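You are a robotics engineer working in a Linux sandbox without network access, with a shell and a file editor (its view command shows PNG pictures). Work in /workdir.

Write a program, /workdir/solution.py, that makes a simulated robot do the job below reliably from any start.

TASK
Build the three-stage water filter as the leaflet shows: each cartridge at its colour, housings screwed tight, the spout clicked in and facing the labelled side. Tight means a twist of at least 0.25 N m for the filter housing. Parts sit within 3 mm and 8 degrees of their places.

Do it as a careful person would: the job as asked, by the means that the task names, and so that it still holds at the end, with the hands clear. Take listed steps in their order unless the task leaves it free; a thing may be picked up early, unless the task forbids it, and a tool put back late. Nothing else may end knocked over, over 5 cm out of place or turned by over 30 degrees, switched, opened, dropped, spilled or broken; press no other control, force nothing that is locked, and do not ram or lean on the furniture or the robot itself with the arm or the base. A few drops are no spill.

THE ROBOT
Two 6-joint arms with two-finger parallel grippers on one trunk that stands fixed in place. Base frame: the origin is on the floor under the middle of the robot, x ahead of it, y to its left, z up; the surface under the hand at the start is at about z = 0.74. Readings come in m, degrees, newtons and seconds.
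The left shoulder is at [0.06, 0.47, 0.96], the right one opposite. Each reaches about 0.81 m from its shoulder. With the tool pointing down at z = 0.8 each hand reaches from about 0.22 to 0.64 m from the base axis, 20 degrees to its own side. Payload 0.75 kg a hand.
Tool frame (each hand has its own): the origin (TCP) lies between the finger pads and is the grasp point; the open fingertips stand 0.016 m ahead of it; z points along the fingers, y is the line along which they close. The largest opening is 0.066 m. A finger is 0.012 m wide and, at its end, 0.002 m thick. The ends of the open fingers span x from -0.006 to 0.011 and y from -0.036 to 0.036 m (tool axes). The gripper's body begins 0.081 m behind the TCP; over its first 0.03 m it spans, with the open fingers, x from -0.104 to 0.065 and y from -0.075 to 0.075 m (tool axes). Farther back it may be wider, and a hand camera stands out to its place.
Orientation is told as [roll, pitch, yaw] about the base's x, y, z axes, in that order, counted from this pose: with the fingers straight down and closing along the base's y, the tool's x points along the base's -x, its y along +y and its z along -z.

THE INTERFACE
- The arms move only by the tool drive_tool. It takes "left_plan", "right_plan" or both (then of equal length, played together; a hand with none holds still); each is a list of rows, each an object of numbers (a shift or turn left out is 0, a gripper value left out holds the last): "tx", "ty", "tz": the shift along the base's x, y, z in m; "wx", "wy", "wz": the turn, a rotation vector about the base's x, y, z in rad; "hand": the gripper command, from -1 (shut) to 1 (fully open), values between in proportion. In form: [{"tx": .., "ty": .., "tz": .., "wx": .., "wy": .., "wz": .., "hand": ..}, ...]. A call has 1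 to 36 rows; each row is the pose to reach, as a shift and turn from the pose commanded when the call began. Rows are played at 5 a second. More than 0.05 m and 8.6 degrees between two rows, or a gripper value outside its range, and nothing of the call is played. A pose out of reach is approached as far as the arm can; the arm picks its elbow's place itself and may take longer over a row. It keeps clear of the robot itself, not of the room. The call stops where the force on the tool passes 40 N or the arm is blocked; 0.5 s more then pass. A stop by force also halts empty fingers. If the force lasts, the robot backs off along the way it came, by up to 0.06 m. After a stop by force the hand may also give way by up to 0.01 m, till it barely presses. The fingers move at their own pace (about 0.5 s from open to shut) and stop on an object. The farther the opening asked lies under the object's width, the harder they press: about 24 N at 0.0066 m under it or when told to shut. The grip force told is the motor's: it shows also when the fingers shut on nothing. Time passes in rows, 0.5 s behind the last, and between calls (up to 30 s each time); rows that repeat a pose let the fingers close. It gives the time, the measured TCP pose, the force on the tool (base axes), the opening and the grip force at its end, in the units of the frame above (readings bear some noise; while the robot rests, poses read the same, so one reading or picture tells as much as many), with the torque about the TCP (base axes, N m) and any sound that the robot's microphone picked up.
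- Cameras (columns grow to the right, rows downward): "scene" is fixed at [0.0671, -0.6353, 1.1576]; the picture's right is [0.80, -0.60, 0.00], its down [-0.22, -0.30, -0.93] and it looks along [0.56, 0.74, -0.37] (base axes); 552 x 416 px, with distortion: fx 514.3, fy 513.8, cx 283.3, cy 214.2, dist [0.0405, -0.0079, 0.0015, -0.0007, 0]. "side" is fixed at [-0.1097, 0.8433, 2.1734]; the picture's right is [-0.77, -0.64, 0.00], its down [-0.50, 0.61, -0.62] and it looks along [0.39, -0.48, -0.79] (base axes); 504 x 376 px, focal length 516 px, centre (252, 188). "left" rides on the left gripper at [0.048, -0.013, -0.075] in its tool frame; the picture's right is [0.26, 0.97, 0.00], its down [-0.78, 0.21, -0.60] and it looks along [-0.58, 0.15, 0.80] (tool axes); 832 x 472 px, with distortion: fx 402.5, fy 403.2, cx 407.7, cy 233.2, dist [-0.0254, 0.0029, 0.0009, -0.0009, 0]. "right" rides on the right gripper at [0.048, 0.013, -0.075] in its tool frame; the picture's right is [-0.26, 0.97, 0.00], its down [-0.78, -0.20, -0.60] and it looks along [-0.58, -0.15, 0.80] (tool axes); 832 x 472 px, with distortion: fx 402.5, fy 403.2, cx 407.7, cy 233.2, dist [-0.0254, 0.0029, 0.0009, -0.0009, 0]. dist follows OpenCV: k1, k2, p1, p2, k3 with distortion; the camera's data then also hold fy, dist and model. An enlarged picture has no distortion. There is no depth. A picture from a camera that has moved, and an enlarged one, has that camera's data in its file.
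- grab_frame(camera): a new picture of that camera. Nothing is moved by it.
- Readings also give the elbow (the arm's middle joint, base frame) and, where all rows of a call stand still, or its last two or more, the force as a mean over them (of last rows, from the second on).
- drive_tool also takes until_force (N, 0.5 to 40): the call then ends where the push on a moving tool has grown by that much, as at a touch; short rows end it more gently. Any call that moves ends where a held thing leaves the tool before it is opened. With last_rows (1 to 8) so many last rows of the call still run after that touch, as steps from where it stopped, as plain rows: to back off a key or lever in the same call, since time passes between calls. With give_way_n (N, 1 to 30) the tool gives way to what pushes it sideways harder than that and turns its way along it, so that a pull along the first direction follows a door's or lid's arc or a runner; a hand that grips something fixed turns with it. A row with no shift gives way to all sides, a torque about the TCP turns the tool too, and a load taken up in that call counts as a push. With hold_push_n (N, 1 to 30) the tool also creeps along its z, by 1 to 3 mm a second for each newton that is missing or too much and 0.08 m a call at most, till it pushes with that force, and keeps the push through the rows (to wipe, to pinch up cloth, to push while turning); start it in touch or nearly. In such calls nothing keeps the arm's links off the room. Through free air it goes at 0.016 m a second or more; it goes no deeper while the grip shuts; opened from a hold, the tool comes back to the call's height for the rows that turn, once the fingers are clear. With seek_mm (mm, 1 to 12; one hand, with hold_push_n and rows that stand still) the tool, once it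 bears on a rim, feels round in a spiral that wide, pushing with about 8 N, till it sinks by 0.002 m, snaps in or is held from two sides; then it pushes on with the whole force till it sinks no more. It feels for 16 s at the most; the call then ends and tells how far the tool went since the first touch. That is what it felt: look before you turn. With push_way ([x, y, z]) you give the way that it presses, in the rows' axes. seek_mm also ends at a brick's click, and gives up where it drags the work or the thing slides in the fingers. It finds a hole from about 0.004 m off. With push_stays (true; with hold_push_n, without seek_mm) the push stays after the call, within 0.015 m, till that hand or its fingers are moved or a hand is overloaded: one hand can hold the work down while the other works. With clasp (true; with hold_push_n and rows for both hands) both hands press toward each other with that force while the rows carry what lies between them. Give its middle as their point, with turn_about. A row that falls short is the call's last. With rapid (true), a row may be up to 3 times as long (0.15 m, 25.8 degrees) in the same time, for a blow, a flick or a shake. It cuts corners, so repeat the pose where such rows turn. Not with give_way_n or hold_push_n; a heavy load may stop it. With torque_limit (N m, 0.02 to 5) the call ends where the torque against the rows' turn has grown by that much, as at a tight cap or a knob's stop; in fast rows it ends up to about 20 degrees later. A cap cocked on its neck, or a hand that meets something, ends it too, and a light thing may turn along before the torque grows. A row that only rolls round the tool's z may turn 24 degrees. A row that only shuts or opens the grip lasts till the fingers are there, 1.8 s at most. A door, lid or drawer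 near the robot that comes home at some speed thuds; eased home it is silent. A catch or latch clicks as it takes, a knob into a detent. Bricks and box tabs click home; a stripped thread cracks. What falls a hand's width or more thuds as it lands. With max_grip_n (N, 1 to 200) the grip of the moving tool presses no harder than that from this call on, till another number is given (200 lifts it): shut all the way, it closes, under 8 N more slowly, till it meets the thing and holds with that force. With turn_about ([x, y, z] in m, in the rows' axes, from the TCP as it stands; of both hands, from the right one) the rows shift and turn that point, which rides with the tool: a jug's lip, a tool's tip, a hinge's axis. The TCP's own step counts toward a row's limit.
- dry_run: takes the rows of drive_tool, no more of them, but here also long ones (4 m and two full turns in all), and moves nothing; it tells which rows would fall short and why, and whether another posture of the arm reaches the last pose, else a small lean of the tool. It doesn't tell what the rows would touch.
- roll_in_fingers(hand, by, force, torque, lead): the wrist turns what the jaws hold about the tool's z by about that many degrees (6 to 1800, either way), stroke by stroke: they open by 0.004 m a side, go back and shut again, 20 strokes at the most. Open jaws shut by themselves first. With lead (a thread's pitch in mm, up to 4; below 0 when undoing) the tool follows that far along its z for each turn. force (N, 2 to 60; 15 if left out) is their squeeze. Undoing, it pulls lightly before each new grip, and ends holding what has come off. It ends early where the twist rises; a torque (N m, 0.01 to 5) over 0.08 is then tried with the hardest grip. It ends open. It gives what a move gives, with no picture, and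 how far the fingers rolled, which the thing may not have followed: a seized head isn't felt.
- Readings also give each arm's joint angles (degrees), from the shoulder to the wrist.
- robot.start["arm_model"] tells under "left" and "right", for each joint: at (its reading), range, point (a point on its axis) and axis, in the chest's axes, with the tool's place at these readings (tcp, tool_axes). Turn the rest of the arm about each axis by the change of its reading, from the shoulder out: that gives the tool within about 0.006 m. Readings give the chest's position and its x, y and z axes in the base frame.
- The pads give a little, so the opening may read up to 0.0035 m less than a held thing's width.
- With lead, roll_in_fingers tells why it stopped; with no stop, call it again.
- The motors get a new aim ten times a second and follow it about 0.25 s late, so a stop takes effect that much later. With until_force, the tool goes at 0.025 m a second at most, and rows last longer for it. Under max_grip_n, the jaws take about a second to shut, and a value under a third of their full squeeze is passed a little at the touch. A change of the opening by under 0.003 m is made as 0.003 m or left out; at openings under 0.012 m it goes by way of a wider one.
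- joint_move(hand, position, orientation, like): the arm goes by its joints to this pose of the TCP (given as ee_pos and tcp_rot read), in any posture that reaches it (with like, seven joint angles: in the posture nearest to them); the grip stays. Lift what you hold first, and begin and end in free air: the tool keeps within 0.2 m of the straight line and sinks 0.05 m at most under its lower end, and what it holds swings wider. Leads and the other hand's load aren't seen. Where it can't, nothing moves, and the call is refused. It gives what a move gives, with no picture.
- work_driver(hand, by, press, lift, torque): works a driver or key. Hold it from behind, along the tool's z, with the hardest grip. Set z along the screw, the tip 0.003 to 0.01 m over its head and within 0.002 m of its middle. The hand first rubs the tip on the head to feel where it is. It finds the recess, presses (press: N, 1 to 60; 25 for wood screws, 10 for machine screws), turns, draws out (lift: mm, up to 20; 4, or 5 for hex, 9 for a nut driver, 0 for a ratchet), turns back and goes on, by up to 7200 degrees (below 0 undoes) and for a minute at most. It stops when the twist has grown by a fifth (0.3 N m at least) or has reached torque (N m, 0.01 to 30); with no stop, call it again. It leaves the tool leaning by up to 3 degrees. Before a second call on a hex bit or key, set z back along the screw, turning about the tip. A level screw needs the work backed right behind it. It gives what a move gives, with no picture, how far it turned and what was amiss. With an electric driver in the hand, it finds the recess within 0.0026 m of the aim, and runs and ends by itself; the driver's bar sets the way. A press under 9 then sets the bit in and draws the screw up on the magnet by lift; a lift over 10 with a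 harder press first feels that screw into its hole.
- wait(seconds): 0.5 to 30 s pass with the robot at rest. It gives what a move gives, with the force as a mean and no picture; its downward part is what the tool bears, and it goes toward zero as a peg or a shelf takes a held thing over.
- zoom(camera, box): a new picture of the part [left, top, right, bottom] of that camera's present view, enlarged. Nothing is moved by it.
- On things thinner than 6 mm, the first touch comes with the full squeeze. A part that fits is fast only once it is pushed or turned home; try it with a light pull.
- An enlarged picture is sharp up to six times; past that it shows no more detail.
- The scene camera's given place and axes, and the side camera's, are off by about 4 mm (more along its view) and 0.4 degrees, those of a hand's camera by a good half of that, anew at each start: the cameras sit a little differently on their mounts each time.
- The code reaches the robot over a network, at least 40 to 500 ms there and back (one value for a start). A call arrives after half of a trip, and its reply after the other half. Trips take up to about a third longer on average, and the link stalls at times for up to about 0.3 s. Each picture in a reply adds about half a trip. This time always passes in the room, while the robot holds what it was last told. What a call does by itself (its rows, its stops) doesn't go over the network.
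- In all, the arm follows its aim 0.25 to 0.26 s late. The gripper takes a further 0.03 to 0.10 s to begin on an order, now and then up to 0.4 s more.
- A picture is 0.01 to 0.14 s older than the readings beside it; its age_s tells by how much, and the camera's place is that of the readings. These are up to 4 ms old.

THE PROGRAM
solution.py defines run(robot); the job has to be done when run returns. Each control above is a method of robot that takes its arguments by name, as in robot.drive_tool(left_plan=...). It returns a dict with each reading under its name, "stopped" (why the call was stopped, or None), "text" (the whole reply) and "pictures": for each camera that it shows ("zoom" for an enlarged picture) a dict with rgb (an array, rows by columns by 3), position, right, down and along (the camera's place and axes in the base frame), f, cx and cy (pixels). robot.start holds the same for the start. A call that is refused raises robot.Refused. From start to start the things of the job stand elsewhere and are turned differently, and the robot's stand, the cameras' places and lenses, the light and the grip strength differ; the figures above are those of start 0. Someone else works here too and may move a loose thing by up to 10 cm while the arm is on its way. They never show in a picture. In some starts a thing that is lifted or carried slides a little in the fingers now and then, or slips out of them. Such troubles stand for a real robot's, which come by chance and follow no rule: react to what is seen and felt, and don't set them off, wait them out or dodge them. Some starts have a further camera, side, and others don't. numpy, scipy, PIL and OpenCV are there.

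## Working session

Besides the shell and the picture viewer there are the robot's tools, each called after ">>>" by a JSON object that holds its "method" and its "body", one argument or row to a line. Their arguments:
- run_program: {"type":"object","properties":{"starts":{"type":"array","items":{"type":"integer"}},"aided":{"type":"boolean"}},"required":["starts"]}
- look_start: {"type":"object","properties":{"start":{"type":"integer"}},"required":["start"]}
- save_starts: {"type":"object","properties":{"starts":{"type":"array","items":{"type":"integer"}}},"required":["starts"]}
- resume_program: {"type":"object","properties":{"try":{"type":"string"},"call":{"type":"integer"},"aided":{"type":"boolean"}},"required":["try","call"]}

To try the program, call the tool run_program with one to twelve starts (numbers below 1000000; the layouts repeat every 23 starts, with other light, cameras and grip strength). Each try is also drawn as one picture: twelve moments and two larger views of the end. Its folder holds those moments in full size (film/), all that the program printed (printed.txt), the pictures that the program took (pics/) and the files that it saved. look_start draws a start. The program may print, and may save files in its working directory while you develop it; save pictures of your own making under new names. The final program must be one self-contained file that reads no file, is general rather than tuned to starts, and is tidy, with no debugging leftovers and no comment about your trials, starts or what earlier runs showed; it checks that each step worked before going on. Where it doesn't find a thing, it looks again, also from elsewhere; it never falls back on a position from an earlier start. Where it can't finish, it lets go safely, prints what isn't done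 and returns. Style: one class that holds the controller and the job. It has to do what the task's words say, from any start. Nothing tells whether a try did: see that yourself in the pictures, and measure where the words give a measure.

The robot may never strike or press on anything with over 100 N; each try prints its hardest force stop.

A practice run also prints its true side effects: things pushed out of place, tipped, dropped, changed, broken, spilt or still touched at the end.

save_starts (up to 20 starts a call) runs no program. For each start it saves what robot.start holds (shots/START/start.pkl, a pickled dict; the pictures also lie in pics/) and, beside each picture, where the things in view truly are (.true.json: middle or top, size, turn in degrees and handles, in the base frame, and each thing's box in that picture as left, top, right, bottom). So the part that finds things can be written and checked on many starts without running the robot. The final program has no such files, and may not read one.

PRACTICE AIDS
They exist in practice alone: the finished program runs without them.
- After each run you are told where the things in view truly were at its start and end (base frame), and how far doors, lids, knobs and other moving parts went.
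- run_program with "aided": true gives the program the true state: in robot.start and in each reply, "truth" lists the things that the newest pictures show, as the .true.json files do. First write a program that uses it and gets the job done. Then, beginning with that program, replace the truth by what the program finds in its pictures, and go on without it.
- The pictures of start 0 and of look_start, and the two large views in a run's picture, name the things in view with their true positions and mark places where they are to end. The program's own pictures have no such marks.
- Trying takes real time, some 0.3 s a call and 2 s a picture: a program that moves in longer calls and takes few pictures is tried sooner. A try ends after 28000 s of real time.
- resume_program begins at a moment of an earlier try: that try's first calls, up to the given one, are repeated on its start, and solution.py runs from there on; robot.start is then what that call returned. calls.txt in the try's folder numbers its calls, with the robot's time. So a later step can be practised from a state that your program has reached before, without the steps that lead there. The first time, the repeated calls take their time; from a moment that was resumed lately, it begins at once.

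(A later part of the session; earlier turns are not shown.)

```bash
cd /workdir && cat src/70_looking.py src/75_stock.py src/80_base.py
```

```text
    # Looking

    def develop(self, arm, picture):
        axes = Rotation.from_matrix(np.transpose([picture["right"], picture["down"], picture["along"]])).as_matrix()
        arm.camera_offsets.append(picture["position"] - apply(arm.read_pose, CAMERA_MOUNT[arm.hand][:3, 3]))
        told = pose(axes, picture["position"] - np.median(arm.camera_offsets, 0))
        arm.q = joints_for(arm.hand, told @ inverse(CAMERA_MOUNT[arm.hand]))
        K = np.array([[picture["f"], 0, picture["cx"]], [0, picture.get("fy", picture["f"]), picture["cy"]], [0, 0, 1]])
        rgb = np.ascontiguousarray(picture["rgb"], np.uint8)
        if "dist" in picture:
            maps = cv2.initUndistortRectifyMap(K, np.array(picture["dist"], float), None, K, rgb.shape[1::-1], cv2.CV_32FC1)
            rgb = cv2.remap(rgb, *maps, cv2.INTER_CUBIC, borderMode=cv2.BORDER_REPLICATE)
        view = Record(arm=arm, q=arm.q, camera=true_camera(arm.hand, arm.q, arm.errors), rgb=rgb,
                      focus=K.diagonal()[:2], centre=K[:2, 2])
        view.free = free_of_fingers(view, self.tool(arm), arm.width)
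        return view

    def look(self, arm, points=None):
        """A new view, enlarged to the points if there are any."""
        if points is not None:
            size = np.array(arm.first_view.free.shape[::-1])
            pixels = project(arm.first_view, points, true_camera(arm.hand, arm.q, arm.errors)).clip(0, size)
            half = size * np.clip(((np.ptp(pixels, axis=0) + 50) / size).max(), 0.25, 1) / 2
            if half[0] < 0.42 * size[0]:
                middle = np.clip((pixels.min(0) + pixels.max(0)) / 2, half, size - half)
                box = np.r_[middle - half, middle + half].astype(int).tolist()
                return self.develop(arm, self.robot.zoom(camera=arm.hand, box=box)["pictures"]["zoom"])
        return self.develop(arm, self.robot.grab_frame(camera=arm.hand)["pictures"][arm.hand])

    def take_vantage(self, arm, points, weights=1, distances=(0.16, 0.3), slopes=(0.55, 1), ignore=()):
        """Moves the camera to where it sees most of the points, from a new side and in a new posture."""
        count, draw = 3000, self.random.uniform
        targets = points[self.random.integers(len(points), size=count)]
        axes = tool_axes(bearing(targets - shoulder(arm.hand)) + draw(-0.8, 0.8, count), draw(-10, 60, count) * DEG,
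                         draw(-np.pi, np.pi, count)) @ CAMERA_MOUNT[arm.hand][:3, :3]
        sight = unit(axes @ [0, -0.15, 1])
        cameras = pose(axes, targets - sight * draw(*distances, (count, 1)))
        postures = self.posture(arm, cameras @ inverse(CAMERA_MOUNT[arm.hand]))
        usable = np.nonzero((joint_margin(postures) > 4 * DEG) & (np.digitize(-sight[:, Z], slopes) == 1))[0][:200]
        usable = usable[self.clearance(arm, postures[usable], WIDE) > 0.025]
        obstacles = self.obstacles(arm, ignore)[len(self.room):]
        middle, scores = points.mean(0), []
        last_side = unit(true_camera(arm.hand, arm.q, arm.errors)[:3, 3] - middle)
        for camera, q in zip(cameras[usable], postures[usable]):
            seen = shown(arm.first_view, points, camera) & (norm(points - camera[:3, 3]) < 1.3 * distances[1])
            novelty = min([1] + [norm((q - earlier) * [2, 2, 2, 1, 1, 0.5]) for earlier in arm.visited[-8:]])
            scores.append(np.mean(seen * weights) * (1 + novelty + min(0.7, norm(unit(camera[:3, 3] - middle) - last_side))))
        best = np.argsort(scores)[:-40:-1]
        clear = [1.01 - hidden(obstacles, points, camera[:3, 3]).mean() for camera in cameras[usable[best]]]
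        for k in usable[best[np.argsort(-np.take(scores, best) * clear)[:5]]]:
            path = self.route(arm, postures[k])
            if path is not None:
                arm.visited.append(postures[k])
                self.follow(arm, path, 1)
                if arm.opening < WIDE:
                    self.grip(arm, WIDE)
                return
        raise RuntimeError("the camera can't be brought to look there")

    def survey(self, arm, middle, reach, count):
        """Views that together cover the table around a place."""
        grid = xyz(*np.mgrid[0.22:0.76:0.03, -0.6:0.61:0.03], TABLE + 0.04).reshape(-1, 3)
        grid = grid[norm(grid[:, :2] - middle[:2]) < reach]
        weights, views = 1.2 - norm(grid[:, :2] - middle[:2]) / reach, []
        for _ in range(count):
            self.take_vantage(arm, grid, weights, (0.26, 0.4))
            views.append(self.look(arm))
            weights[shown(views[-1], grid)] *= 0.35
        return views

    def calibrate(self):
        """Fits both arms' errors, and the places where the base has stood, to all sightings of the base."""
        x = np.r_[self.arms["left"].errors, self.arms["right"].errors, np.ravel(self.base_places)]
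        prior = np.r_[ERROR_SPREAD ** -2, ERROR_SPREAD ** -2, np.zeros(len(x) - 34)]
        for _ in range(3):
            information, slope = np.diag(prior + 1e-3), prior * x
            for s in self.sightings:
                used = np.r_[np.arange(17) + 17 * (s.hand == "right"), 34 + 3 * s.place + np.arange(3)]
                miss, J = linearised(lambda v: gap(inverse(flat_pose(v[:, 17:])) @ true_camera(s.hand, s.q, v[:, :17]),
                                                   s.camera) @ s.weight.T, x[used])
                s.trust = 1 / (1 + miss @ miss / 40)
                information[np.ix_(used, used)] += s.trust * J.T @ J
                slope[used] += s.trust * J.T @ miss
            x = x - np.linalg.solve(information, slope)
        self.arms["left"].errors, self.arms["right"].errors = x[:17], x[17:34]
        self.base_places = list(x[34:].reshape(-1, 3))
        self.base.pose = flat_pose(self.base_places[-1])

    def note_base(self, view):
        """Adds the view to the calibration if it shows the base's holes."""
        sighting = sight_base(view)
        if not sighting:
            return False
        seen = true_camera(view.arm.hand, view.q, view.arm.errors) @ inverse(sighting.camera)
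        if not self.base:
            self.base = self.add(BASE, seen)
        if self.base.unsettled:
            self.base_places.append(flat_place(seen))
            self.base.unsettled = False
        sighting.hand, sighting.q, sighting.place = view.arm.hand, view.q, len(self.base_places) - 1
        self.sightings.append(sighting)
        self.calibrate()
        if sighting.trust < 0.15:
            self.sightings.pop()
            self.calibrate()
            raise RuntimeError("the base isn't where it was")
        return True

    def study_base(self, arm, count):
        for _ in range(3 * count):
            points = apply(self.base.pose, np.vstack([HOLES[::2], xyz(NECKS, LABELS, DECK), [SOCKET, 0, NECK_TOP]]))
            self.take_vantage(arm, points, distances=(0.18, 0.34), ignore=[self.base])
            count -= self.note_base(self.look(arm, None if self.base.unsettled else points))
            if not count:
                return
        raise RuntimeError("the base isn't seen well enough")

    def add(self, kind, T):
        self.things.append(Record(kind=kind, pose=T, place=None, home=False, tries=0, tight=None, unsettled=True))
        return self.things[-1]

    def explore(self):
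        """Looks the table over from a safe height and calibrates both arms."""
        views = []
        for arm in self.arms.values():
            self.anchor(arm)
            self.park(arm)
        for arm in self.arms.values():
            views += self.survey(arm, xyz(0.52, 0.31 * SIDE[arm.hand], TABLE), 0.26, 4)
            for _ in range(12):
                views += self.survey(arm, xyz(0.5, 0, TABLE), 0.25, 1)
                if self.note_base(views[-1]) or self.base:
                    break
            else:
                raise RuntimeError("the base isn't to be seen")
            self.study_base(arm, 6)
            self.park(arm)
        self.study_base(self.arms["left"], 1)
        for view in views:
            view.camera = true_camera(view.arm.hand, view.q, view.arm.errors)
        return views

    # Keeping stock

    def screens(self, part, T):
        return [solid for thing in self.things for solid in placed(thing.kind.solids, T if thing is part else thing.pose)]

    def recognise(self, part, guesses, views, spread=0.01, least_edges=0.38, least_colours=0.1):
        """Fits the part's outline from each guess, and takes the best pose as the part's if it is good enough."""
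        kind, best = part.kind, 0
        for T in guesses:
            T = refine(kind.edges, T, views, self.screens(part, T), [spread] * 3 + [15 * spread] * 3)
            edges, colours = edge_match(kind.edges, T, views, 0.8 * MM, self.screens(part, T)), colour_match(kind, T, views)
            score = edges - 0.1 * np.sin(tilt(T)) + 0.3 * colours
            if edges > least_edges and colours > least_colours and score > best:
                best, part.pose = score, T
        return best > 0

    def spot(self, part, views, middle, reach, askew=False):
        kind, guesses = part.kind, [part.pose]
        twins = [centre(kind, thing.pose) for thing in self.things if thing.kind is kind and thing is not part]
        ground = self.surroundings(part) if askew and kind.lift else None
        for rest in kind.rests:
            guesses += [T for T in resting_poses(kind, rest, views, middle, reach, ground, self.random)
                        if all(norm(centre(kind, T) - twin) > 0.04 for twin in twins)][:3]
        return self.recognise(part, guesses, views, least_colours=0.3)

    def onlooker(self, point):
        """The free arm that is best placed to look at the point; the other one makes way."""
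        arm = min((arm for arm in self.arms.values() if not arm.held),
                  key=lambda arm: norm(point - shoulder(arm.hand)) + 0.5 * norm(point - self.tool(arm)[:3, 3]))
        self.make_way(arm)
        return arm

    def search(self, part):
        """Looks for the part from a safe height: around where it was, then all over the table."""
        for arm in self.arms.values():
            self.park(arm)
        last, room, self.room = centre(part.kind, part.pose), self.room, ROOM + UNSEEN
        try:
            for middle, reach in [(last, 0.14), (last, 0.2)] + [(xyz(0.45, y, TABLE), 0.28) for y in (0, 0.35, -0.35)]:
                views = self.survey(self.onlooker(middle), middle, reach, 5)
                if any(self.spot(part, views, middle, reach, askew) for askew in (False, True)):
                    return
        finally:
            self.room = room
        raise RuntimeError(f"the {part.kind.name} isn't to be seen")

    def inspect(self, part):
        """Whether two close views show the part about where it is thought to be."""
        points, middle = apply(part.pose, part.kind.marks), centre(part.kind, part.pose)
        arm, views = self.onlooker(middle), []
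        for _ in range(2):
            self.take_vantage(arm, points, slopes=(0.55, 0.88), ignore=[part])
            views.append(self.look(arm, points))
        return self.recognise(part, [part.pose], views, least_edges=0.62) or self.spot(part, views, middle, 0.04, askew=True)

    def locate(self, part):
        if not self.inspect(part):
            self.search(part)
            if not self.inspect(part):
                raise RuntimeError(f"the {part.kind.name} isn't seen well enough")

    def take_stock(self):
        """Finds all things, and lists the parts in the leaflet's order."""
        self.things, self.base, self.sightings, self.base_places = [], None, [], []
        views = self.explore()
        for hand, kinds in (("left", [TRAY, *CARTRIDGES] + [RING] * 3), ("right", [TRAY] + [HOUSING] * 3 + [SPOUT])):
            middle = xyz(0.5, 0.3 * SIDE[hand], TABLE)
            for kind in kinds:
                thing = self.add(kind, pose(place=middle))
                if not self.spot(thing, [view for view in views if view.arm.hand == hand], middle, 0.27):
                    self.search(thing)
                if kind is TRAY:
                    tray = thing
                elif kind is RING:
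                    thing.bar = tray.pose[:3, Y]
                elif kind is SPOUT:
                    self.add(SLEEVE, thing.pose)
        handy = sorted(self.things, key=lambda thing: (tilt(thing.pose) > 1, thing.pose[X, 3]))
        self.parts = [thing for kind in (RING, *CARTRIDGES[::-1], HOUSING, SPOUT) for thing in handy if thing.kind is kind]
        self.room = ROOM
        return True

    def check_base(self):
        """Looks whether the base is still in its place; if it isn't, what is fitted to it has gone along."""
        before = self.base.pose
        try:
            self.locate(self.base)
        finally:
            after = flat_pose(flat_place(self.base.pose))
            shifted = norm(apply(after, HOLES) - apply(before, HOLES)).max() > 1.5 * MM
            self.base.pose, self.base.unsettled = after if shifted else before, shifted or self.base.unsettled
            for thing in self.things:
                if thing.place is not None:
                    thing.pose = self.base.pose @ inverse(before) @ thing.pose

    # Bringing the base within reach

    def slides(self):
        """Slides of one neck that the base has room for, in the order of how well a few more would then place it."""
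        grid = xyz(*np.mgrid[0:1:0.004, -1:1:0.004, TABLE + 0.012:TABLE + 0.03:0.016])
        chart = distance_to(self.surroundings(self.base), grid, 0.1).min(-1)
        places, costs = slide_results(flat_place(self.base.pose), chart)
        moves = np.argwhere(np.isfinite(costs) & (np.arange(len(SLIDE_LENGTHS)) % 2 == 1)[:, None, None])
        places, costs = places[tuple(moves.T)], costs[tuple(moves.T)]
        merits = costs
        for extra in (0.004, 0.008, 0.012):
            further, later = (a.reshape(-1, *a.shape[3:]) for a in slide_results(places, chart))
            places, merits = further[later.argmin(0), range(len(moves))], np.minimum(merits, later.min(0) + extra)
        for length, neck, way in moves[np.argsort(merits + 0.05 * costs)]:
            yield neck, SLIDE_WAYS[way], SLIDE_LENGTHS[length]

    def plan_slide(self):
        """The jaws hold a neck firmly only along the line on which they close."""
        for neck, way, length in self.slides():
            skew, lean, roll = (a.ravel() * DEG for a in np.meshgrid([-22, -11, 0, 11, 22], range(-50, 51, 10), [0, 180]))
            tools = pose(tool_axes(bearing(way) + np.pi / 2 + skew, lean, roll),
                         apply(self.base.pose, xyz(NECKS[neck], 0, DECK + 9 * MM + 4 * MM * abs(lean)))) @ pose(place=-FINGERTIP)
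            pull = way * length
            options = []
            for arm in self.arms.values():
                ease = np.minimum(self.ease(arm, tools, 0.05 * UP, WIDE, ()),
                                  self.ease(arm, moved(tools, pull), 0.05 * UP, WIDE, [self.base]))
                waist_lever = abs(np.cross(tools[0, :3, 3] - shoulder(arm.hand), way)[Z])
                merit = np.where(ease > 0.2, ease - abs(skew) - 0.3 * abs(lean) - 5 * waist_lever, -np.inf)
                options.append((merit.max(), arm, tools[merit.argmax()], pull))
            merit, *plan = max(options, key=lambda option: option[0])
            if merit > -np.inf:
                return plan
        raise RuntimeError("the base can't be slid within reach")

    def slide_base(self):
        arm, T, pull = self.plan_slide()
        self.make_way(arm)
        self.travel(arm, moved(T, 0.05 * UP))
        self.glide(arm, T, 0.3)
        self.settle(arm, T, FINGERTIP, 1.5 * MM)
        self.grip(arm, 0)
        self.base.unsettled = True
        if abs(arm.width - 46 * MM) > 5 * MM:
            raise RuntimeError("the fingers missed the base's neck")
        offset = np.cross(T[:3, 3] - self.base.pose[:3, 3], unit(pull))[Z]
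        share = unit(pull) / np.hypot(1, offset / PIVOT)
        try:
            self.shift(arm, pull, 0.14, push=self.drag * share)
            self.drag = min(range(12, 28), key=lambda force: norm(self.lead(arm, arm.q, arm.way, force * share) - arm.command))
            self.anchor(arm)
        except RuntimeError:
            self.drag = min(self.drag + 5, 28)
        self.base.pose = moved(self.base.pose, gap(self.tool(arm), T)[:3] * [1, 1, 0])
        self.grip(arm, WIDE)
        self.shift(arm, 0.05 * UP)
        self.study_base(arm, 2)

    def fetch_base(self):
        """Slides the base once if it has to be; whether it is within reach. Less will do the more slides it has taken."""
        if overreach(flat_place(self.base.pose)) > (len(self.base_places) - 10) * MM:
            self.slide_base()
            return False
        for arm in self.arms.values():
            self.make_way(arm)
            self.study_base(arm, 4)
        return True
```

```bash
cd /workdir && cat src/85_parts.py src/90_job.py
```

```text
    # Handling parts

    def plan_hold(self, part, start, goals, rise):
        """The best arm, side and grip with which to take the part from the start and lower it to one of the goals; None
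        if no grip serves at both ends."""
        kind, options = part.kind, []
        stances = (kind.turns[:, None] @ kind.slants).reshape(-1, 1, 4, 4)
        picks, puts = start @ stances @ kind.holds, goals[:, None] @ kind.holds
        sight = np.pi - tilt(kind.holds @ CAMERA_MOUNT["left"])
        awkward = kind.costs + 0.5 * (np.pi - tilt(kind.holds))
        if kind is RING:
            awkward = awkward + 0.4 * abs(picks[..., Z, Y]) + 3 * (picks[..., :3, Y] @ part.bar) ** 2
        else:
            awkward = awkward + 2 * abs(picks[..., Z, Y]) + 0.4 * abs(sight - 60 * DEG)
        ways = (picks, -(kind.depths[:, None] + 0.03) * picks[..., :3, Z]), (picks, 0.04 * UP), (puts, rise * UP)
        for arm in self.arms.values():
            reach, lift, put = (self.ease(arm, tools, back, kind.opening, [part]) for tools, back in ways)
            ease = np.minimum(np.minimum(reach, lift), put.max(0))
            merit = np.where(ease > 0.1, ease + 0.1 * (reach + lift) - awkward, -np.inf)
            options.append((merit.max(), arm, *np.unravel_index(merit.argmax(), merit.shape)))
        merit, arm, stance, hold = max(options, key=lambda option: option[0])
        return (arm, stances[stance, 0], hold) if merit > -np.inf else None

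    def resting_places(self, part):
        """Poses in which the part would have room on the table."""
        spots = flat_pose(self.random.uniform([0.28, -0.52, -np.pi], [0.56, 0.52, np.pi], (400, 3)))
        room = distance_to(self.surroundings(part), apply(spots, 12 * MM * UP), 0.1)
        rests = np.array(part.kind.rests[1:] if part.kind is SPOUT else part.kind.rests)
        return spots[np.argsort(-room)[:60]] @ self.random.choice(rests, 60)

    def stopovers(self, part, goals, rise):
        """Resting places from which the part could be taken to one of the goals."""
        places = [*islice((T for T in self.resting_places(part) if self.plan_hold(part, T, goals, rise)), 8)]
        if not places:
            raise RuntimeError(f"the {part.kind.name}'s place can't be reached")
        return np.vstack([T @ part.kind.turns for T in places])

    def carry(self, part, goals, rise):
        """Takes the part to one of the goals or, if the grip has to be changed for that, to a stopover; whether it got to
        the goal."""
        arm, places = self.holder(), None
        if arm and arm.held is not part:
            self.set_down(arm, self.resting_places(arm.held))
            return False
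        if not arm:
            plan = self.plan_hold(part, part.pose, goals, rise)
            if not plan:
                places = self.stopovers(part, goals, rise)
                plan = self.plan_hold(part, part.pose, places, HOVER)
            if not plan:
                self.pull_clear(part)
                return False
            arm = self.pick(part, *plan)
            self.shift(arm, (max(rise, 0.04) if norm(gap(part.pose, goals[0])[:2]) < 0.02 else 0.04) * UP, 0.25)
        if self.ease(arm, goals @ inverse(arm.grasp), rise * UP, part.kind.opening, ()).max() > 0:
            self.put(arm, goals, rise)
            return True
        self.measure_held(arm)
        self.set_down(arm, self.stopovers(part, goals, rise) if places is None else places)
        return False

    def holder(self):
        return next((arm for arm in self.arms.values() if arm.held), None)

    def pick(self, part, arm, stance, hold):
        kind = part.kind
        aim, depth = stance @ kind.holds[hold], kind.depths[hold]
        self.make_way(arm)
        arm.opening = kind.opening
        self.travel(arm, part.pose @ aim @ pose(place=-(depth + 0.03) * UP))
        if not self.recognise(part, [part.pose], [self.look(arm, apply(part.pose, kind.marks))], 1 * MM, 0.45):
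            raise RuntimeError(f"the {kind.name} is no longer where it was")
        for back in (depth + 8 * MM, 0):
            T = part.pose @ aim @ pose(place=-back * UP)
            self.glide(arm, T, 0.3)
            self.settle(arm, T, FINGERTIP, 1.1 * MM)
        self.grip(arm, 0)
        arm.held, arm.grasp, part.tight, self.snapped = part, inverse(kind.holds[hold]), None, False
        self.check_grip(arm)
        return arm

    def check_grip(self, arm):
        part = arm.held
        part.pose = self.tool(arm) @ arm.grasp
        if not max(part.kind.width - 6 * MM, 0.7 * MM) < arm.width < part.kind.width + 4 * MM:
            arm.held, part.pose, self.lost = None, pose(place=[*part.pose[:2, 3], TABLE]), part
            raise RuntimeError(f"the {part.kind.name} isn't in the fingers")

    def measure_held(self, arm):
        """Finds how the part sits in the fingers. Unless the hand's own camera leaves no doubt, the other hand looks too."""
        self.check_grip(arm)
        part, kind, other = arm.held, arm.held.kind, self.arms[OTHER[arm.hand]]
        marks = apply(part.pose, kind.marks)
        points = np.vstack([marks + 0.012 * side * (self.tool(arm)[:3, X] + UP) for side in (-1, 1)])
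        views = [self.look(arm, points)]
        tool = self.tool(arm)

        def found(least_edges):
            guesses = [tool @ arm.grasp, *slipped_poses(kind, tool, arm.grasp, views, self.random)[:3]]
            return self.recognise(part, guesses, views, 4 * MM, least_edges)

        if kind is HOUSING or kind is SPOUT or not found(0.68) or norm(apply(part.pose, kind.marks) - marks).mean() > 5 * MM:
            for _ in range(2):
                self.take_vantage(other, points, distances=(0.18, 0.36), slopes=(0.2, 0.75), ignore=[part])
                views.append(self.look(other, points))
                views[-1].free &= free_of_fingers(views[-1], tool, arm.width)
            self.park(other)
            self.check_grip(arm)
            if not found(0.45):
                raise RuntimeError(f"the {kind.name} isn't seen in the fingers")
        arm.grasp = inverse(tool) @ part.pose

    def line_up(self, arm, goal, tolerance):
        T = goal @ inverse(arm.grasp)
        if self.ease(arm, T[None], 0 * UP, arm.width, ())[0] < -0.3:
            raise RuntimeError(f"the {arm.held.kind.name} has slipped in the fingers")
        self.glide(arm, T, 0.2)
        self.settle(arm, T, arm.grasp[:3, 3], tolerance)

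    def put(self, arm, goals, rise):
        """Brings the held part over the easiest of the goals, lines it up just above what guides it, and lowers it."""
        part, kind, tools = arm.held, arm.held.kind, goals @ inverse(arm.grasp)
        goal = goals[np.argmax(self.ease(arm, tools, rise * UP, kind.opening, ()) - 0.01 * norm(self.posture(arm, tools) - arm.q))]
        self.make_way(arm)
        self.travel(arm, moved(goal, rise * UP) @ inverse(arm.grasp))
        self.measure_held(arm)
        above = rise - HOVER + 4 * MM
        entered = max(above - 13 * MM, 0)
        near = min(entered, 16 * MM)
        offset = circle(5)[2 * part.tries % 5] * np.clip(part.tries - 2, 0, 3) * 0.5 * MM
        self.line_up(arm, moved(goal, offset + above * UP), 1.6 * MM if kind is HOUSING else 0.9 * MM)
        try:
            self.shift(arm, (entered - above) * UP, 0.1)
            if gap(self.tool(arm) @ arm.grasp, goal)[Z] < entered + 5 * MM:
                self.shift(arm, (near - entered) * UP, 0.2)
                self.measure_held(arm)
            if abs(gap(self.tool(arm) @ arm.grasp, moved(goal, near * UP))[:3] * [1, 1, 0.7]).max() > 6 * MM:
                raise RuntimeError(f"the {kind.name} doesn't go on")
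            self.line_up(arm, moved(goal, near * UP), 1.5 * MM)
        except RuntimeError:
            self.shift(arm, (rise - gap(self.tool(arm) @ arm.grasp, goal)[Z]) * UP, 0.2)
            raise
        self.shift(arm, -near * UP, 0.04, push=-2 * UP)
        part.pose = moved(goal, (RING.seat - RING.release) * UP) if kind is RING else self.tool(arm) @ arm.grasp
        arm.held = None
        self.let_go(arm, kind.opening)

    def set_down(self, arm, places):
        part, tools = arm.held, places @ inverse(arm.grasp)
        T = tools[np.argmax(self.ease(arm, tools, HOVER * UP, part.kind.opening, ()) - 2 * abs(tools[:, Z, Y]))]
        self.travel(arm, moved(T, HOVER * UP))
        self.shift(arm, -HOVER * UP, 0.1, push=-2 * UP)
        part.pose, arm.held = T @ arm.grasp, None
        self.let_go(arm, part.kind.opening)

    def let_go(self, arm, opening):
        self.grip(arm, opening)
        T = self.tool(arm, arm.goal)
        path = self.line(arm, T, moved(T, 0.065 * UP))
        self.follow(arm, [arm.goal, *path[joint_margin(path) > -1 * DEG]], 0.3)

    def withdraw(self):
        """Notes a lost part, and takes an empty hand off whatever it may touch."""
        for arm in self.arms.values():
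            self.anchor(arm)
            if arm.held:
                with suppress(RuntimeError):
                    self.check_grip(arm)
            if not arm.held and self.clearance(arm, arm.q) < 8 * MM:
                self.let_go(arm, min(arm.width + 16 * MM, WIDE))

    # Driving parts home

    def approach(self, part, tools, opening, awkward=0):
        """Lines up the better arm a little above the easiest of the tool poses."""
        arms = list(self.arms.values())
        ease = np.array([self.ease(arm, tools, 0.04 * UP, opening, [part, self.base]) for arm in arms])
        if ease.max() < -0.1:
            raise RuntimeError(f"the {part.kind.name} can't be reached")
        hand, best = np.unravel_index(np.where(ease < -0.1, -np.inf, ease - awkward).argmax(), ease.shape)
        arm, T = arms[hand], tools[best]
        arm.opening = opening
        self.make_way(arm)
        self.travel(arm, moved(T, 0.04 * UP))
        self.settle(arm, moved(T, 0.04 * UP), FINGERTIP)
        return arm

    def pull_clear(self, part):
        """Draws a lying part along under the fingertips, away from what it lies against."""
        marks, middle = apply(part.pose, part.kind.marks), centre(part.kind, part.pose)
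        if np.ptp(marks[:, Z]) > 0.085:
            raise RuntimeError(f"the {part.kind.name} can't be reached")
        room = distance_to(self.surroundings(part), marks + 0.02 * circle(24)[:, None], 0.03)
        way = circle(24)[np.argmax(room.min(1) + room.mean(1) - 0.03 * abs(circle(24) @ part.pose[:3, Z]))]
        top = xyz(*middle[:2], middle[Z] + part.kind.width / 2 - 2 * MM) - 0.25 * part.kind.width * way
        tools = pose(rot(Z, bearing(way)), top) @ holds((0, 0, 0), range(-50, 51, 10), (3, 0, 16))
        arm = self.approach(part, tools, 50 * MM, np.pi - tilt(tools))
        self.shift(arm, -0.04 * UP, 0.15, push=-3 * UP)
        self.shift(arm, 0.04 * way, 0.06, push=-3 * UP)
        part.pose = moved(part.pose, 0.02 * way)
        self.let_go(arm, arm.opening)

    def press_ring(self, part, seat):
        """Pushes the ring down with a finger on either side of the neck, one of them where the ring is highest."""
        tools = ((seat @ SPINS)[:, None] @ holds((0, 0, 4), [0, 10, 20], (3, 0, 16))).reshape(-1, 4, 4)
        askew = abs(dot(tools[:, :2, X], unit(part.pose[:2, Z])))
        arm = self.approach(part, tools, 50 * MM, 0.5 * askew + np.pi - tilt(tools))
        self.shift(arm, -0.04 * UP, 0.15, push=-4 * UP)
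        self.shift(arm, 0.04 * UP)
        part.pose = seat

    def roll(self, arm, angle, speed, pitch=0, **options):
        """Turns the wrist to the angle, following a thread down; whether a limit on the twist ended that."""
        end = self.posture(arm, moved(self.tool(arm, arm.goal), (arm.goal[5] - angle) / (2 * np.pi) * pitch * UP))
        try:
            self.follow(arm, [np.r_[end[:5], angle]], speed, **options)
        except RuntimeError as stop:
            if "torque" not in str(stop):
                raise
            return True
        return False

    def stroke(self, arm, seat, span, speed, limit):
        """Takes a new grip on a housing's cap and turns it; whether the twist rose to the limit."""
        self.roll(arm, -span, 1)
        self.settle(arm, pose(self.tool(arm, arm.goal)[:3, :3], [*seat[:2, 3], self.tool(arm)[Z, 3]]))
        self.grip(arm, 0)
        if abs(arm.width - HOUSING.width) > 6 * MM:
            raise RuntimeError("the fingers missed the housing's cap")
        reached = self.roll(arm, span, speed, PITCH, torque_limit=limit)
        self.grip(arm, WIDE)
        return reached

    def screw(self, part, seat):
        """Runs the housing down its thread and tightens it; whether it took more than the twist that is asked."""
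        arm = self.approach(part, pose(place=[*seat[:2, 3], part.pose[Z, 3]]) @ SPINS @ HOUSING.holds[0], WIDE)
        self.shift(arm, -0.04 * UP, 0.3)
        tight = any(self.stroke(arm, seat, 150 * DEG, 0.8, 0.15) and self.stroke(arm, seat, 20 * DEG, 0.3, limit)
                    for limit in (0.4, 0.4, 0.4, 0.4, 0.35, 0.3))
        part.pose = seat
        self.let_go(arm, WIDE)
        return tight

    def click(self, part):
        """Presses on the spout's bend toward its foot, harder and harder; whether it was heard to snap in."""
        crest = part.pose @ pose(ACROSS, [37 * MM, 0, SPOUT.height])
        tools = crest @ holds((0, 0, 0), range(-30, 31, 10), (3, 0, 16))
        arm = self.approach(part, tools, 20 * MM, np.pi - tilt(tools))
        self.shift(arm, -0.04 * UP, 0.15)
        way = unit(apply(part.pose, 18 * MM * UP) - crest[:3, 3])
        for force in range(8, 49, 4):
            if not self.snapped:
                self.follow(arm, [arm.goal], 0.1, push=force * way)
        self.shift(arm, 0.04 * UP, 0.2)
        return self.snapped

    # The job

    def fit(self, part):
        """Takes the next step with the part, going by where it is seen; whether it is home."""
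        kind, held = part.kind, any(arm.held is part for arm in self.arms.values())
        if not held:
            self.locate(part)
        taken = [thing.place for thing in self.parts if thing.kind is kind and thing is not part]
        seats = [(x, self.base.pose @ pose(ACROSS.T, [x, 0, kind.seat])) for x in kind.places if x not in taken]
        place, seat = max(seats, key=lambda option: norm(gap(part.pose, option[1])[:2]) < 0.02)
        miss, play = gap(part.pose, seat), kind.release - kind.seat
        if (held or part.tight is False or norm(miss[:2]) > (3 * MM if kind is HOUSING and miss[Z] > 5 * MM else 6 * MM)
                or abs(miss[Z]) > play + 11 * MM or tilt(part.pose) > 25 * DEG or kind is SPOUT and abs(miss[5]) > 6 * DEG):
            if part.place is not None:
                part.place = None
                raise RuntimeError(f"the {kind.name} doesn't sit right")
            if not self.reopen() and self.carry(part, moved(seat, play * UP) @ kind.turns, kind.entry - kind.release + HOVER):
                part.place = place
            return False
        part.place = place
        if kind is RING and miss[Z] > 2.2 * MM:
            self.press_ring(part, seat)
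        elif kind is HOUSING and (miss[Z] > 3 * MM or not part.tight):
            part.tight = self.screw(part, seat)
        elif kind is SPOUT and not self.snapped:
            self.click(part)
        else:
            return miss[Z] < 3 * MM
        return False

    def reopen(self):
        """After trouble, cartridges with no housing over them may have been knocked; whether any have to be seen to again."""
        covered = [thing.place for thing in self.parts if thing.kind is HOUSING]
        exposed = [thing for thing in self.parts for kind in CARTRIDGES
                   if self.disturbed and thing.kind is kind and thing.home and thing.place not in covered]
        for thing in exposed:
            thing.home, thing.tries = False, 0
        self.disturbed = False
        return bool(exposed)

    def advance(self):
        """Takes a step with the first part that isn't home; whether there is nothing more that can be done."""
        part = next((part for part in self.parts if not part.home), None)
        if not part or part.tries > 24:
            return True
        part.tries += 1
        part.home = self.fit(part)
        return False

    def recover(self):
        self.withdraw()
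        lost, self.lost = self.lost, None
        if lost:
            self.search(lost)
        if self.parts:
            self.check_base()

    def persist(self, step, limit):
        """Repeats the step till it tells that it is done, and recovers from any trouble on the way."""
        upset = False
        for _ in range(limit):
            try:
                if upset:
                    self.recover()
                upset = False
                if step():
                    return True
            except self.troubles as trouble:
                print(f"Trying again, since {trouble}.")
                upset = self.disturbed = True
        return False

    def run(self):
        if self.persist(self.take_stock, 5) and self.persist(self.fetch_base, 25):
            self.persist(self.advance, 150)
        left = [part.kind.name for part in self.parts if not part.home] if self.parts else ["all parts"]
        print(f"Not fitted: {', '.join(left)}." if left else "The filter is built.")
        with suppress(*self.troubles):
            self.withdraw()
        for arm in self.arms.values():
            with suppress(*self.troubles):
                if arm.held:
                    self.set_down(arm, self.resting_places(arm.held))
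                self.park(arm)


def run(robot):
    FilterBuilder(robot).run()
```

```bash
cd /workdir && cat dev/devc.py dev/devsol.py dev/fake.py; cat tools/fake.sh tools/brief.sh tools/out.sh tools/sub.py
```

```text
from prog import *
import sys, prog, pickle, time, traceback
np.set_printoptions(precision=2,suppress=True,linewidth=200)
KINDS={'white':CARTRIDGES[0],'black':CARTRIDGES[1],'orange':CARTRIDGES[2],'sealing':RING,'filter housing':HOUSING,'filter spout':SPOUT,'tray':TRAY,'filter base':BASE}
def known(t): return any((n in t['name'] if n=='tray' else t['name'].startswith(n)) for n in KINDS)
def true_thing(t):
    kind=[k for n,k in KINDS.items() if (n in t['name'] if n=='tray' else t['name'].startswith(n))][-1]; c=np.array(t['centre']); yaw=t['yaw']*DEG
    if kind is TRAY: T=flat_pose([c[0],c[1],yaw+np.pi/2])
    elif kind is BASE: T=flat_pose([c[0],c[1],yaw])
    elif kind is SPOUT: T=pose(rot(Z,yaw-np.pi/2),c)@pose(place=[-.028,0,-.0745])
    elif t['tilt']>45: T=pose(rot(Z,yaw)@rot(Y,np.pi/2),c)@pose(place=-UP*kind.height/2)
    else: T=pose(place=c-UP*kind.height/2)
    return kind,T
def middle(kind,T): return apply(T,np.array([.028,0,.0745])) if kind is SPOUT else centre(kind,T)
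import builtins
def divert():
    f=open('out.txt','w',buffering=1); real=builtins.print
    def pr(*a,**k): k['file']=f; real(*a,**k)
    globals()['print']=pr; prog.print=pr; return pr
class Log:
    def __init__(s,robot): s.r=robot; s.start=robot.start; s.Refused=robot.Refused; s.log=[]; s.n=0; s.last=robot.start
    def __getattr__(s,name):
        def f(**kw):
            s.n+=1; r=s.last=getattr(s.r,name)(**kw)
            s.log.append(dict(n=s.n,call=name,kw=kw,r={k:v for k,v in r.items() if k!='pictures'},cpu=time.process_time())); return r
        return f
class Dev(FilterBuilder):
    def __init__(s,robot):
        s.meta=[]; s.recs=[]; s.tag='start'; super().__init__(Log(robot))
    def read(s,r):
        s.reply=r
        if r.get('heard'): print('HEARD',s.robot.n,r['heard'])
        return super().read(r)
    def persist(s,step,*a):
        s.tag={'take_stock':'explore','fetch_base':'drag'}.get(step.__name__,'job'); ok=super().persist(step,*a)
        print('STEP',s.robot.n,step.__name__,'ok' if ok else 'FAILED','t%.0f'%s.reply['t'],np.round(flat_place(s.base.pose)*[1000,1000,1/DEG]),'trust %s'%np.sort([x.trust for x in s.sightings])[:4]); return ok
    def fit(s,part):
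        ok=super().fit(part); ok and print('HOME',s.robot.n,part.kind.name); return ok
    drops={}
    def travel(s,arm,T):
        """practice of the recovery: lets go on the way"""
        if arm.held and s.drops.get(arm.held.kind.name,0)>0 and sys._getframe(1).f_code.co_name=='put':
            s.drops[arm.held.kind.name]-=1; path=s.route(arm,s.posture(arm,T)); f=np.random.default_rng().uniform(.1,1)
            s.follow(arm,path[:int(len(path)*f)+1],.7); s.grip(arm,min(WIDE,arm.width+.008)); s.grip(arm,0); print('FORCED',s.robot.n,arm.held.kind.name,'%.2f'%f,np.round(s.tool(arm)[:3,3]*1000))
            raise RuntimeError('forced')
        super().travel(arm,T)
    def note_base(s,v):
        ok=super().note_base(v)
        if not ok and s.base or ok and s.sightings[-1].trust<.45: print(' note',s.robot.n,ok and '%.2f'%s.sightings[-1].trust)
        return ok
    def search(s,part): print('SEARCH',s.robot.n,part.kind.name); super().search(part)
    def plan_slide(s):
        arm,T,pull=p=super().plan_slide(); print('SLIDE',s.robot.n,np.round(flat_place(s.base.pose)*[1000,1000,1/DEG]),arm.hand[0],'%.0f@%.0f l%.0f drag %d'%(norm(pull)*1000,bearing(pull)/DEG,180-tilt(T)/DEG,s.drag)); return p
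    def stroke(s,arm,seat,span,speed,limit):
        r=super().stroke(arm,seat,span,speed,limit); s.strokes.append('%s%s'%(limit,'!' if r else '')); return r
    def screw(s,*a):
        s.strokes=[]; r=super().screw(*a); print('SCREW',s.robot.n,r,*s.strokes); return r
    def click(s,*a):
        n=s.robot.n; r=super().click(*a); print('CLICK',n,s.robot.n,r,[round(e['r']['right_contact_force'][2]) for e in s.robot.log[n:]]); return r
    def press_ring(s,*a): print('PRESS',s.robot.n); super().press_ring(*a)
    def develop(s,arm,picture):
        v=super().develop(arm,picture); v.n=s.robot.n
        s.meta.append(dict(n=s.robot.n,hand=arm.hand,q=v.q,errors=arm.errors.copy(),width=arm.width,tag=s.tag,truth=s.robot.last.get('truth'),zoom='dist' not in picture,
                           things=[(t.kind.name,t.pose.copy()) for t in s.things],held=arm.held and (arm.held.kind.name,arm.grasp.copy())))
        return v
    def truth(s,name='',cam='side'):
        return [t for t in s.robot.grab_frame(camera=cam)['truth'] if name in t['name']]
    def all_truth(s):
        d={}
        for r in [s.robot.start]+[e['r'] for e in s.robot.log]:
            for t in filter(known,r.get('truth') or []): d[t['name'],tuple(np.round(np.array(t['centre'])/.02))]=t
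        return list(d.values())
    def say(s,a,tag=''):
        r=s.reply; T=s.tool(a); h=a.hand
        extra=[f'{k}: {v}' for k,v in r.items() if not k.startswith(('left_','right_','chest')) and k not in('t','text','truth','pictures') and 'allow a turn' not in k and v]
        print(tag,h[0],s.robot.n,np.round(apply(inverse(s.base.pose),T[:3,3])*1000,1) if s.base else '','q6 %.0f w %.1f'%(a.q[5]/DEG,a.width*1000),r[h+'_finger_force'],'F',r[h+'_contact_force'],'tz',r[h+'_ft_torque'][2],*[x[:110] for x in extra])
    def rel(s,kind,T):
        """estimate and truth of the centre, both in the base's frame"""
        if s.base is None: return ''
        e=apply(inverse(s.base.pose),middle(kind,T)); out='est %s t%.1f'%(np.round(e*1000,1),tilt(T)/DEG)+(' yaw %.1f'%(wrap(bearing(T[:,X])-bearing(s.base.pose[:,X])+np.pi/2)/DEG) if kind is SPOUT else '')
        tr=s.robot.last.get('truth')
        for t in tr or []:
            if t['name']=='filter base': s.tb=true_thing(t)[1]
        if tr and hasattr(s,'tb'):
            c=[(apply(inverse(s.tb),np.array(t["centre"]))-e,t['tilt']) for t in tr if known(t) and true_thing(t)[0].name==kind.name]
            if c: d,t=min(c,key=lambda x:norm(x[0])); out+=' true-est %s t%.1f'%(np.round(d*1000,1),t)
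        return out
    def recognise(s,part,guesses,views,*a,**k):
        ok=super().recognise(part,guesses,views,*a,**k); K,T=part.kind,part.pose
        if k.get('least_edges')==.62 and not ok: pass
        elif not ok or sys._getframe(1).f_code.co_name!='pick' and s.tag!='explore': print(' rec',s.robot.n,sys._getframe(1).f_code.co_name,K.name,'OK' if ok else 'FAIL','v%d'%len(views),'e%.2f c%.2f'%(edge_match(K.edges,T,views,.8*MM,s.screens(part,T)),colour_match(K,T,views)),s.rel(K,T))
        s.recs.append(dict(n=[v.n for v in views],kind=K.name,guesses=np.array(guesses),pose=T,ok=ok,by=sys._getframe(1).f_code.co_name,index=[t is part for t in s.things].index(True),things=[(t.kind.name,t.pose.copy()) for t in s.things]))
        return ok
    def settle(s,arm,T,tip=np.zeros(3),*a,**k):
        n=s.robot.n; m=lambda:np.round((apply(s.tool(arm),tip)-apply(T,tip))*1000,1); m0=m(); super().settle(arm,T,tip,*a,**k); s.robot.n-n>3 and print('  settle',n,arm.hand[0],m0,'->',m(),s.robot.n-n)
    def pick(s,part,arm,stance,hold):
        h=part.kind.holds[hold]; aim=stance@h
        print('HOLD',s.robot.n,part.kind.name,arm.hand,'lean %.0f/%.0f camz %.1f z%.0f'%(180-tilt(part.pose@aim)/DEG,180-tilt(h)/DEG,h[2,0],h[2,3]*1000),'q',np.round(s.posture(arm,part.pose@aim)/DEG),'slant %.0f'%(np.arcsin(aim[2,1])/DEG)); return super().pick(part,arm,stance,hold)
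    def anchor(s,arm):
        if s.reply.get('stopped') and 'torque' not in s.reply['stopped']: s.say(arm,'STOP')
        super().anchor(arm)
    def let_go(s,arm,*a,**k):
        super().let_go(arm,*a,**k)
    def save(s):
        pickle.dump(dict(log=s.robot.log,meta=s.meta,recs=s.recs,errors={h:a.errors for h,a in s.arms.items()},places=s.base_places),open('log.pkl','wb')); print('cpu %.0f calls %d t %.0f'%(time.process_time(),s.robot.n,s.reply['t']))
    def dump(s,name):
        pickle.dump({k:v for k,v in s.__dict__.items() if k not in('robot','meta','recs','troubles')},open(f'/workdir/tmp/{name}.pkl','wb')); print('DUMP',name,s.robot.n)
    def load(s,name):
        d=pickle.load(open(f'/workdir/tmp/{name}.pkl','rb')); s.__dict__.update(d); s.room=ROOM
        for t in s.things: t.kind=KN[t.kind.name]
        s.read(s.robot.wait(seconds=.5))
        for a in s.arms.values(): s.anchor(a)
KN={k.name:k for k in (RING,*CARTRIDGES,HOUSING,SPOUT,TRAY,BASE,SLEEVE)}
import sys; sys.path.insert(0,'/workdir/dev')
from devc import *
def run(robot):
    print=divert(); c=Dev(robot)
    try: c.run()
    except Exception: print(traceback.format_exc())
    finally: c.save()
"""kinematic dry run of the whole job; vision replaced by belief"""
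import sys; sys.path[:0]=['/workdir/dev','/workdir/tools']
from devc import *
from truth import truth
prog.slipped_poses=lambda *a:[]; prog.free_of_fingers=lambda v,*a,f=free_of_fingers:f(v,*a) if hasattr(v,"rgb") else 1
class Fake(FilterBuilder):
    def __init__(s,st,seed=0):
        super().__init__(Record(Refused=KeyError,start=pickle.load(open(f'/workdir/shots/{st}/start.pkl','rb')))); s.room=ROOM; s.out=[]; s.rows=0; s.calls=0; s.random=np.random.default_rng(seed)
        for a in s.arms.values():
            if seed: a.errors=s.random.normal(size=17)*ERROR_SPREAD
            a.q=s.posture(a,pose(tool_axes(0,0),[0.3,0.48*SIDE[a.hand],1.02])); s.anchor(a)
        tr=truth(st)
        for t in tr:
            th=s.add(*true_thing(t))
            if th.kind is BASE: s.base=th; th.unsettled=False; s.base_places=[flat_place(th.pose)]
            if th.kind is RING: th.bar=rot(Z,t['yaw']*DEG+np.pi/2)[:,Y]
            if th.kind is SPOUT: s.add(SLEEVE,th.pose)
        names=[t['name'] for t in tr]; r=[t for t in tr if 'ring' in t['name'] or 'filter cartridge' in t['name']]
        if 'cartridge tray' not in names: s.add(TRAY,flat_pose([*np.mean([t['centre'] for t in r],0)[:2],r[0]['yaw']*DEG+np.pi/2]))
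        if 'housing tray' not in names:
            t=[t for t in tr if 'spout' in t['name']][0]; s.add(TRAY,flat_pose([*t['centre'][:2],t['yaw']*DEG+np.pi/2])@pose(place=[0,.055,0]))
    def anchor(s,a): a.goal=a.command=a.q; a.way=np.zeros(6)
    def play(s,a,commands,**o):
        a.q=a.goal; a.command=commands[-1]; s.rows+=len(commands); s.calls+=1
        if a.opening: a.width=a.opening
        elif not a.held:
            t=min(s.things,key=lambda t:distance_to(placed(t.kind.solids,t.pose),apply(s.tool(a),FINGERTIP))+(t.kind is TRAY)); a.width=getattr(t.kind,'width',.046)
        if 'torque_limit' in o: raise RuntimeError('torque')
    def look(s,a,points=None): return Record(free=1)
    def recognise(s,part,guesses,*a,**k): part.pose=guesses[0]; return True
    def note_base(s,v):
        if s.base.unsettled: s.base_places.append(0)
        s.base.unsettled=False; return True
    def take_stock(s):
        handy = sorted(s.things, key=lambda thing: (tilt(thing.pose) > 1, thing.pose[X, 3]))
        s.parts = [thing for kind in (RING, *CARTRIDGES[::-1], HOUSING, SPOUT) for thing in handy if thing.kind is kind]; return True
    def confirm_base(s,*a): pass
    def plan_slide(s):
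        arm,T,pull=plan=super().plan_slide(); p=flat_place(s.base.pose); n=apply(inverse(s.base.pose)@T,FINGERTIP)[0]
        for i in range(20):
            lever=n*rot(Z,p[2])[:2,0]; d=pull[:2]/20; sw=(lever[0]*d[1]-lever[1]*d[0])/(.11**2+n*n)
            p=np.r_[p[:2]+lever+d-n*rot(Z,p[2]+sw)[:2,0],p[2]+sw]
        s.next=flat_pose(p+s.random.normal(size=3)*[.003,.003,.03]); s.out.append('.'); return plan
    def study_base(s,arm,n):
        if hasattr(s,'next'): s.base.pose=s.next
        super().study_base(arm,min(n,1))
    def set_down(s,arm,p): part=arm.held; super().set_down(arm,p); s.out.append(' down%s t%.0f'%(part.pose[:2,3],tilt(part.pose)/DEG))
    def pick(s,part,arm,stance,hold):
        h=part.kind.holds[hold]; aim=stance@h
        s.out.append(' %s%s%s%.0f/%.0f%s%.0f'%(part.kind.name[0] if part.kind is not RING else 'r','L' if tilt(part.pose)>1 else '',arm.hand[0].upper(),180-tilt(part.pose@aim)/DEG,180-tilt(h)/DEG,('o' if h[0,0]>0 else 's') if part.kind is SPOUT else '^' if h[2,0]>.01 else '_',h[2,3]*1000)); return super().pick(part,arm,stance,hold)
if __name__=='__main__':
    seed=int(sys.argv[1])
    for st in map(int,sys.argv[2:]):
        c=Fake(st,seed); t0=time.time(); prog.print=lambda m:c.out.append(' !'+m.replace('Trying again, since ','')) if not c.out or m[-20:] not in c.out[-1] else None
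        try: c.run()
        except ValueError as e: c.out.append(' ValueError %s'%e)
        print(st,np.round(flat_place(c.base.pose)*[1000,1000,1/DEG]),''.join(c.out).split(' !Not')[0],'| %d calls %.0fs cpu %.0f'%(c.calls,c.rows/5+c.calls*.8,time.time()-t0),flush=True)
#!/bin/bash
cd /workdir; export OMP_NUM_THREADS=1; python3 dev/fake.py $1 0 1 2 3 4 5 6 7 8 9 > tmp/f1.txt 2>&1 & python3 dev/fake.py $1 10 11 12 13 14 15 16 17 18 19 > tmp/f2.txt 2>&1; wait; cat tmp/f1.txt tmp/f2.txt | sed 's/  */ /g' | cut -c1-260
#!/bin/bash
# brief.sh RUN [regex] : first few of each kind of line
W=${W:-125} /workdir/tools/out.sh $1 "${2:-Trying|SEARCH|FAIL|Not |FORCED|PRESS|Error|SCREW [0-9]* False|CLICK}" | awk -v m=${M:-2} '/^==/{delete c} {k=$0; gsub(/[-0-9. ]+/,"",k); c[k]++; if(c[k]<=m) print}' | sed 's/Trying again, since/!/'
#!/bin/bash
# out.sh RUNPREFIX [grep args]
p=$1; shift
for d in /workdir/runs/$p*; do echo "== $(basename $d)"; sed 's/sealing //; s/ cartridge//; s/  */ /g; s/\[ /[/g; s/ \]/]/g; s/ found / held /; s/true-est/d/' $d/out.txt | grep -E "${1:-.}" | cut -c1-${W:-170}; done; date +%H:%M
def sub(p,*pairs):
    p='/workdir/'+p; s=open(p).read()
    for a,b in zip(pairs[::2],pairs[1::2]):
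        assert a in s,(p,a)
        s=s.replace(a,b)
    open(p,'w').write(s)
def between(p,a,b,new):
    p='/workdir/'+p; s=open(p).read(); i=s.index(a); j=s.index(b,i+1) if b else len(s); open(p,'w').write(s[:i]+new+s[j:])
```

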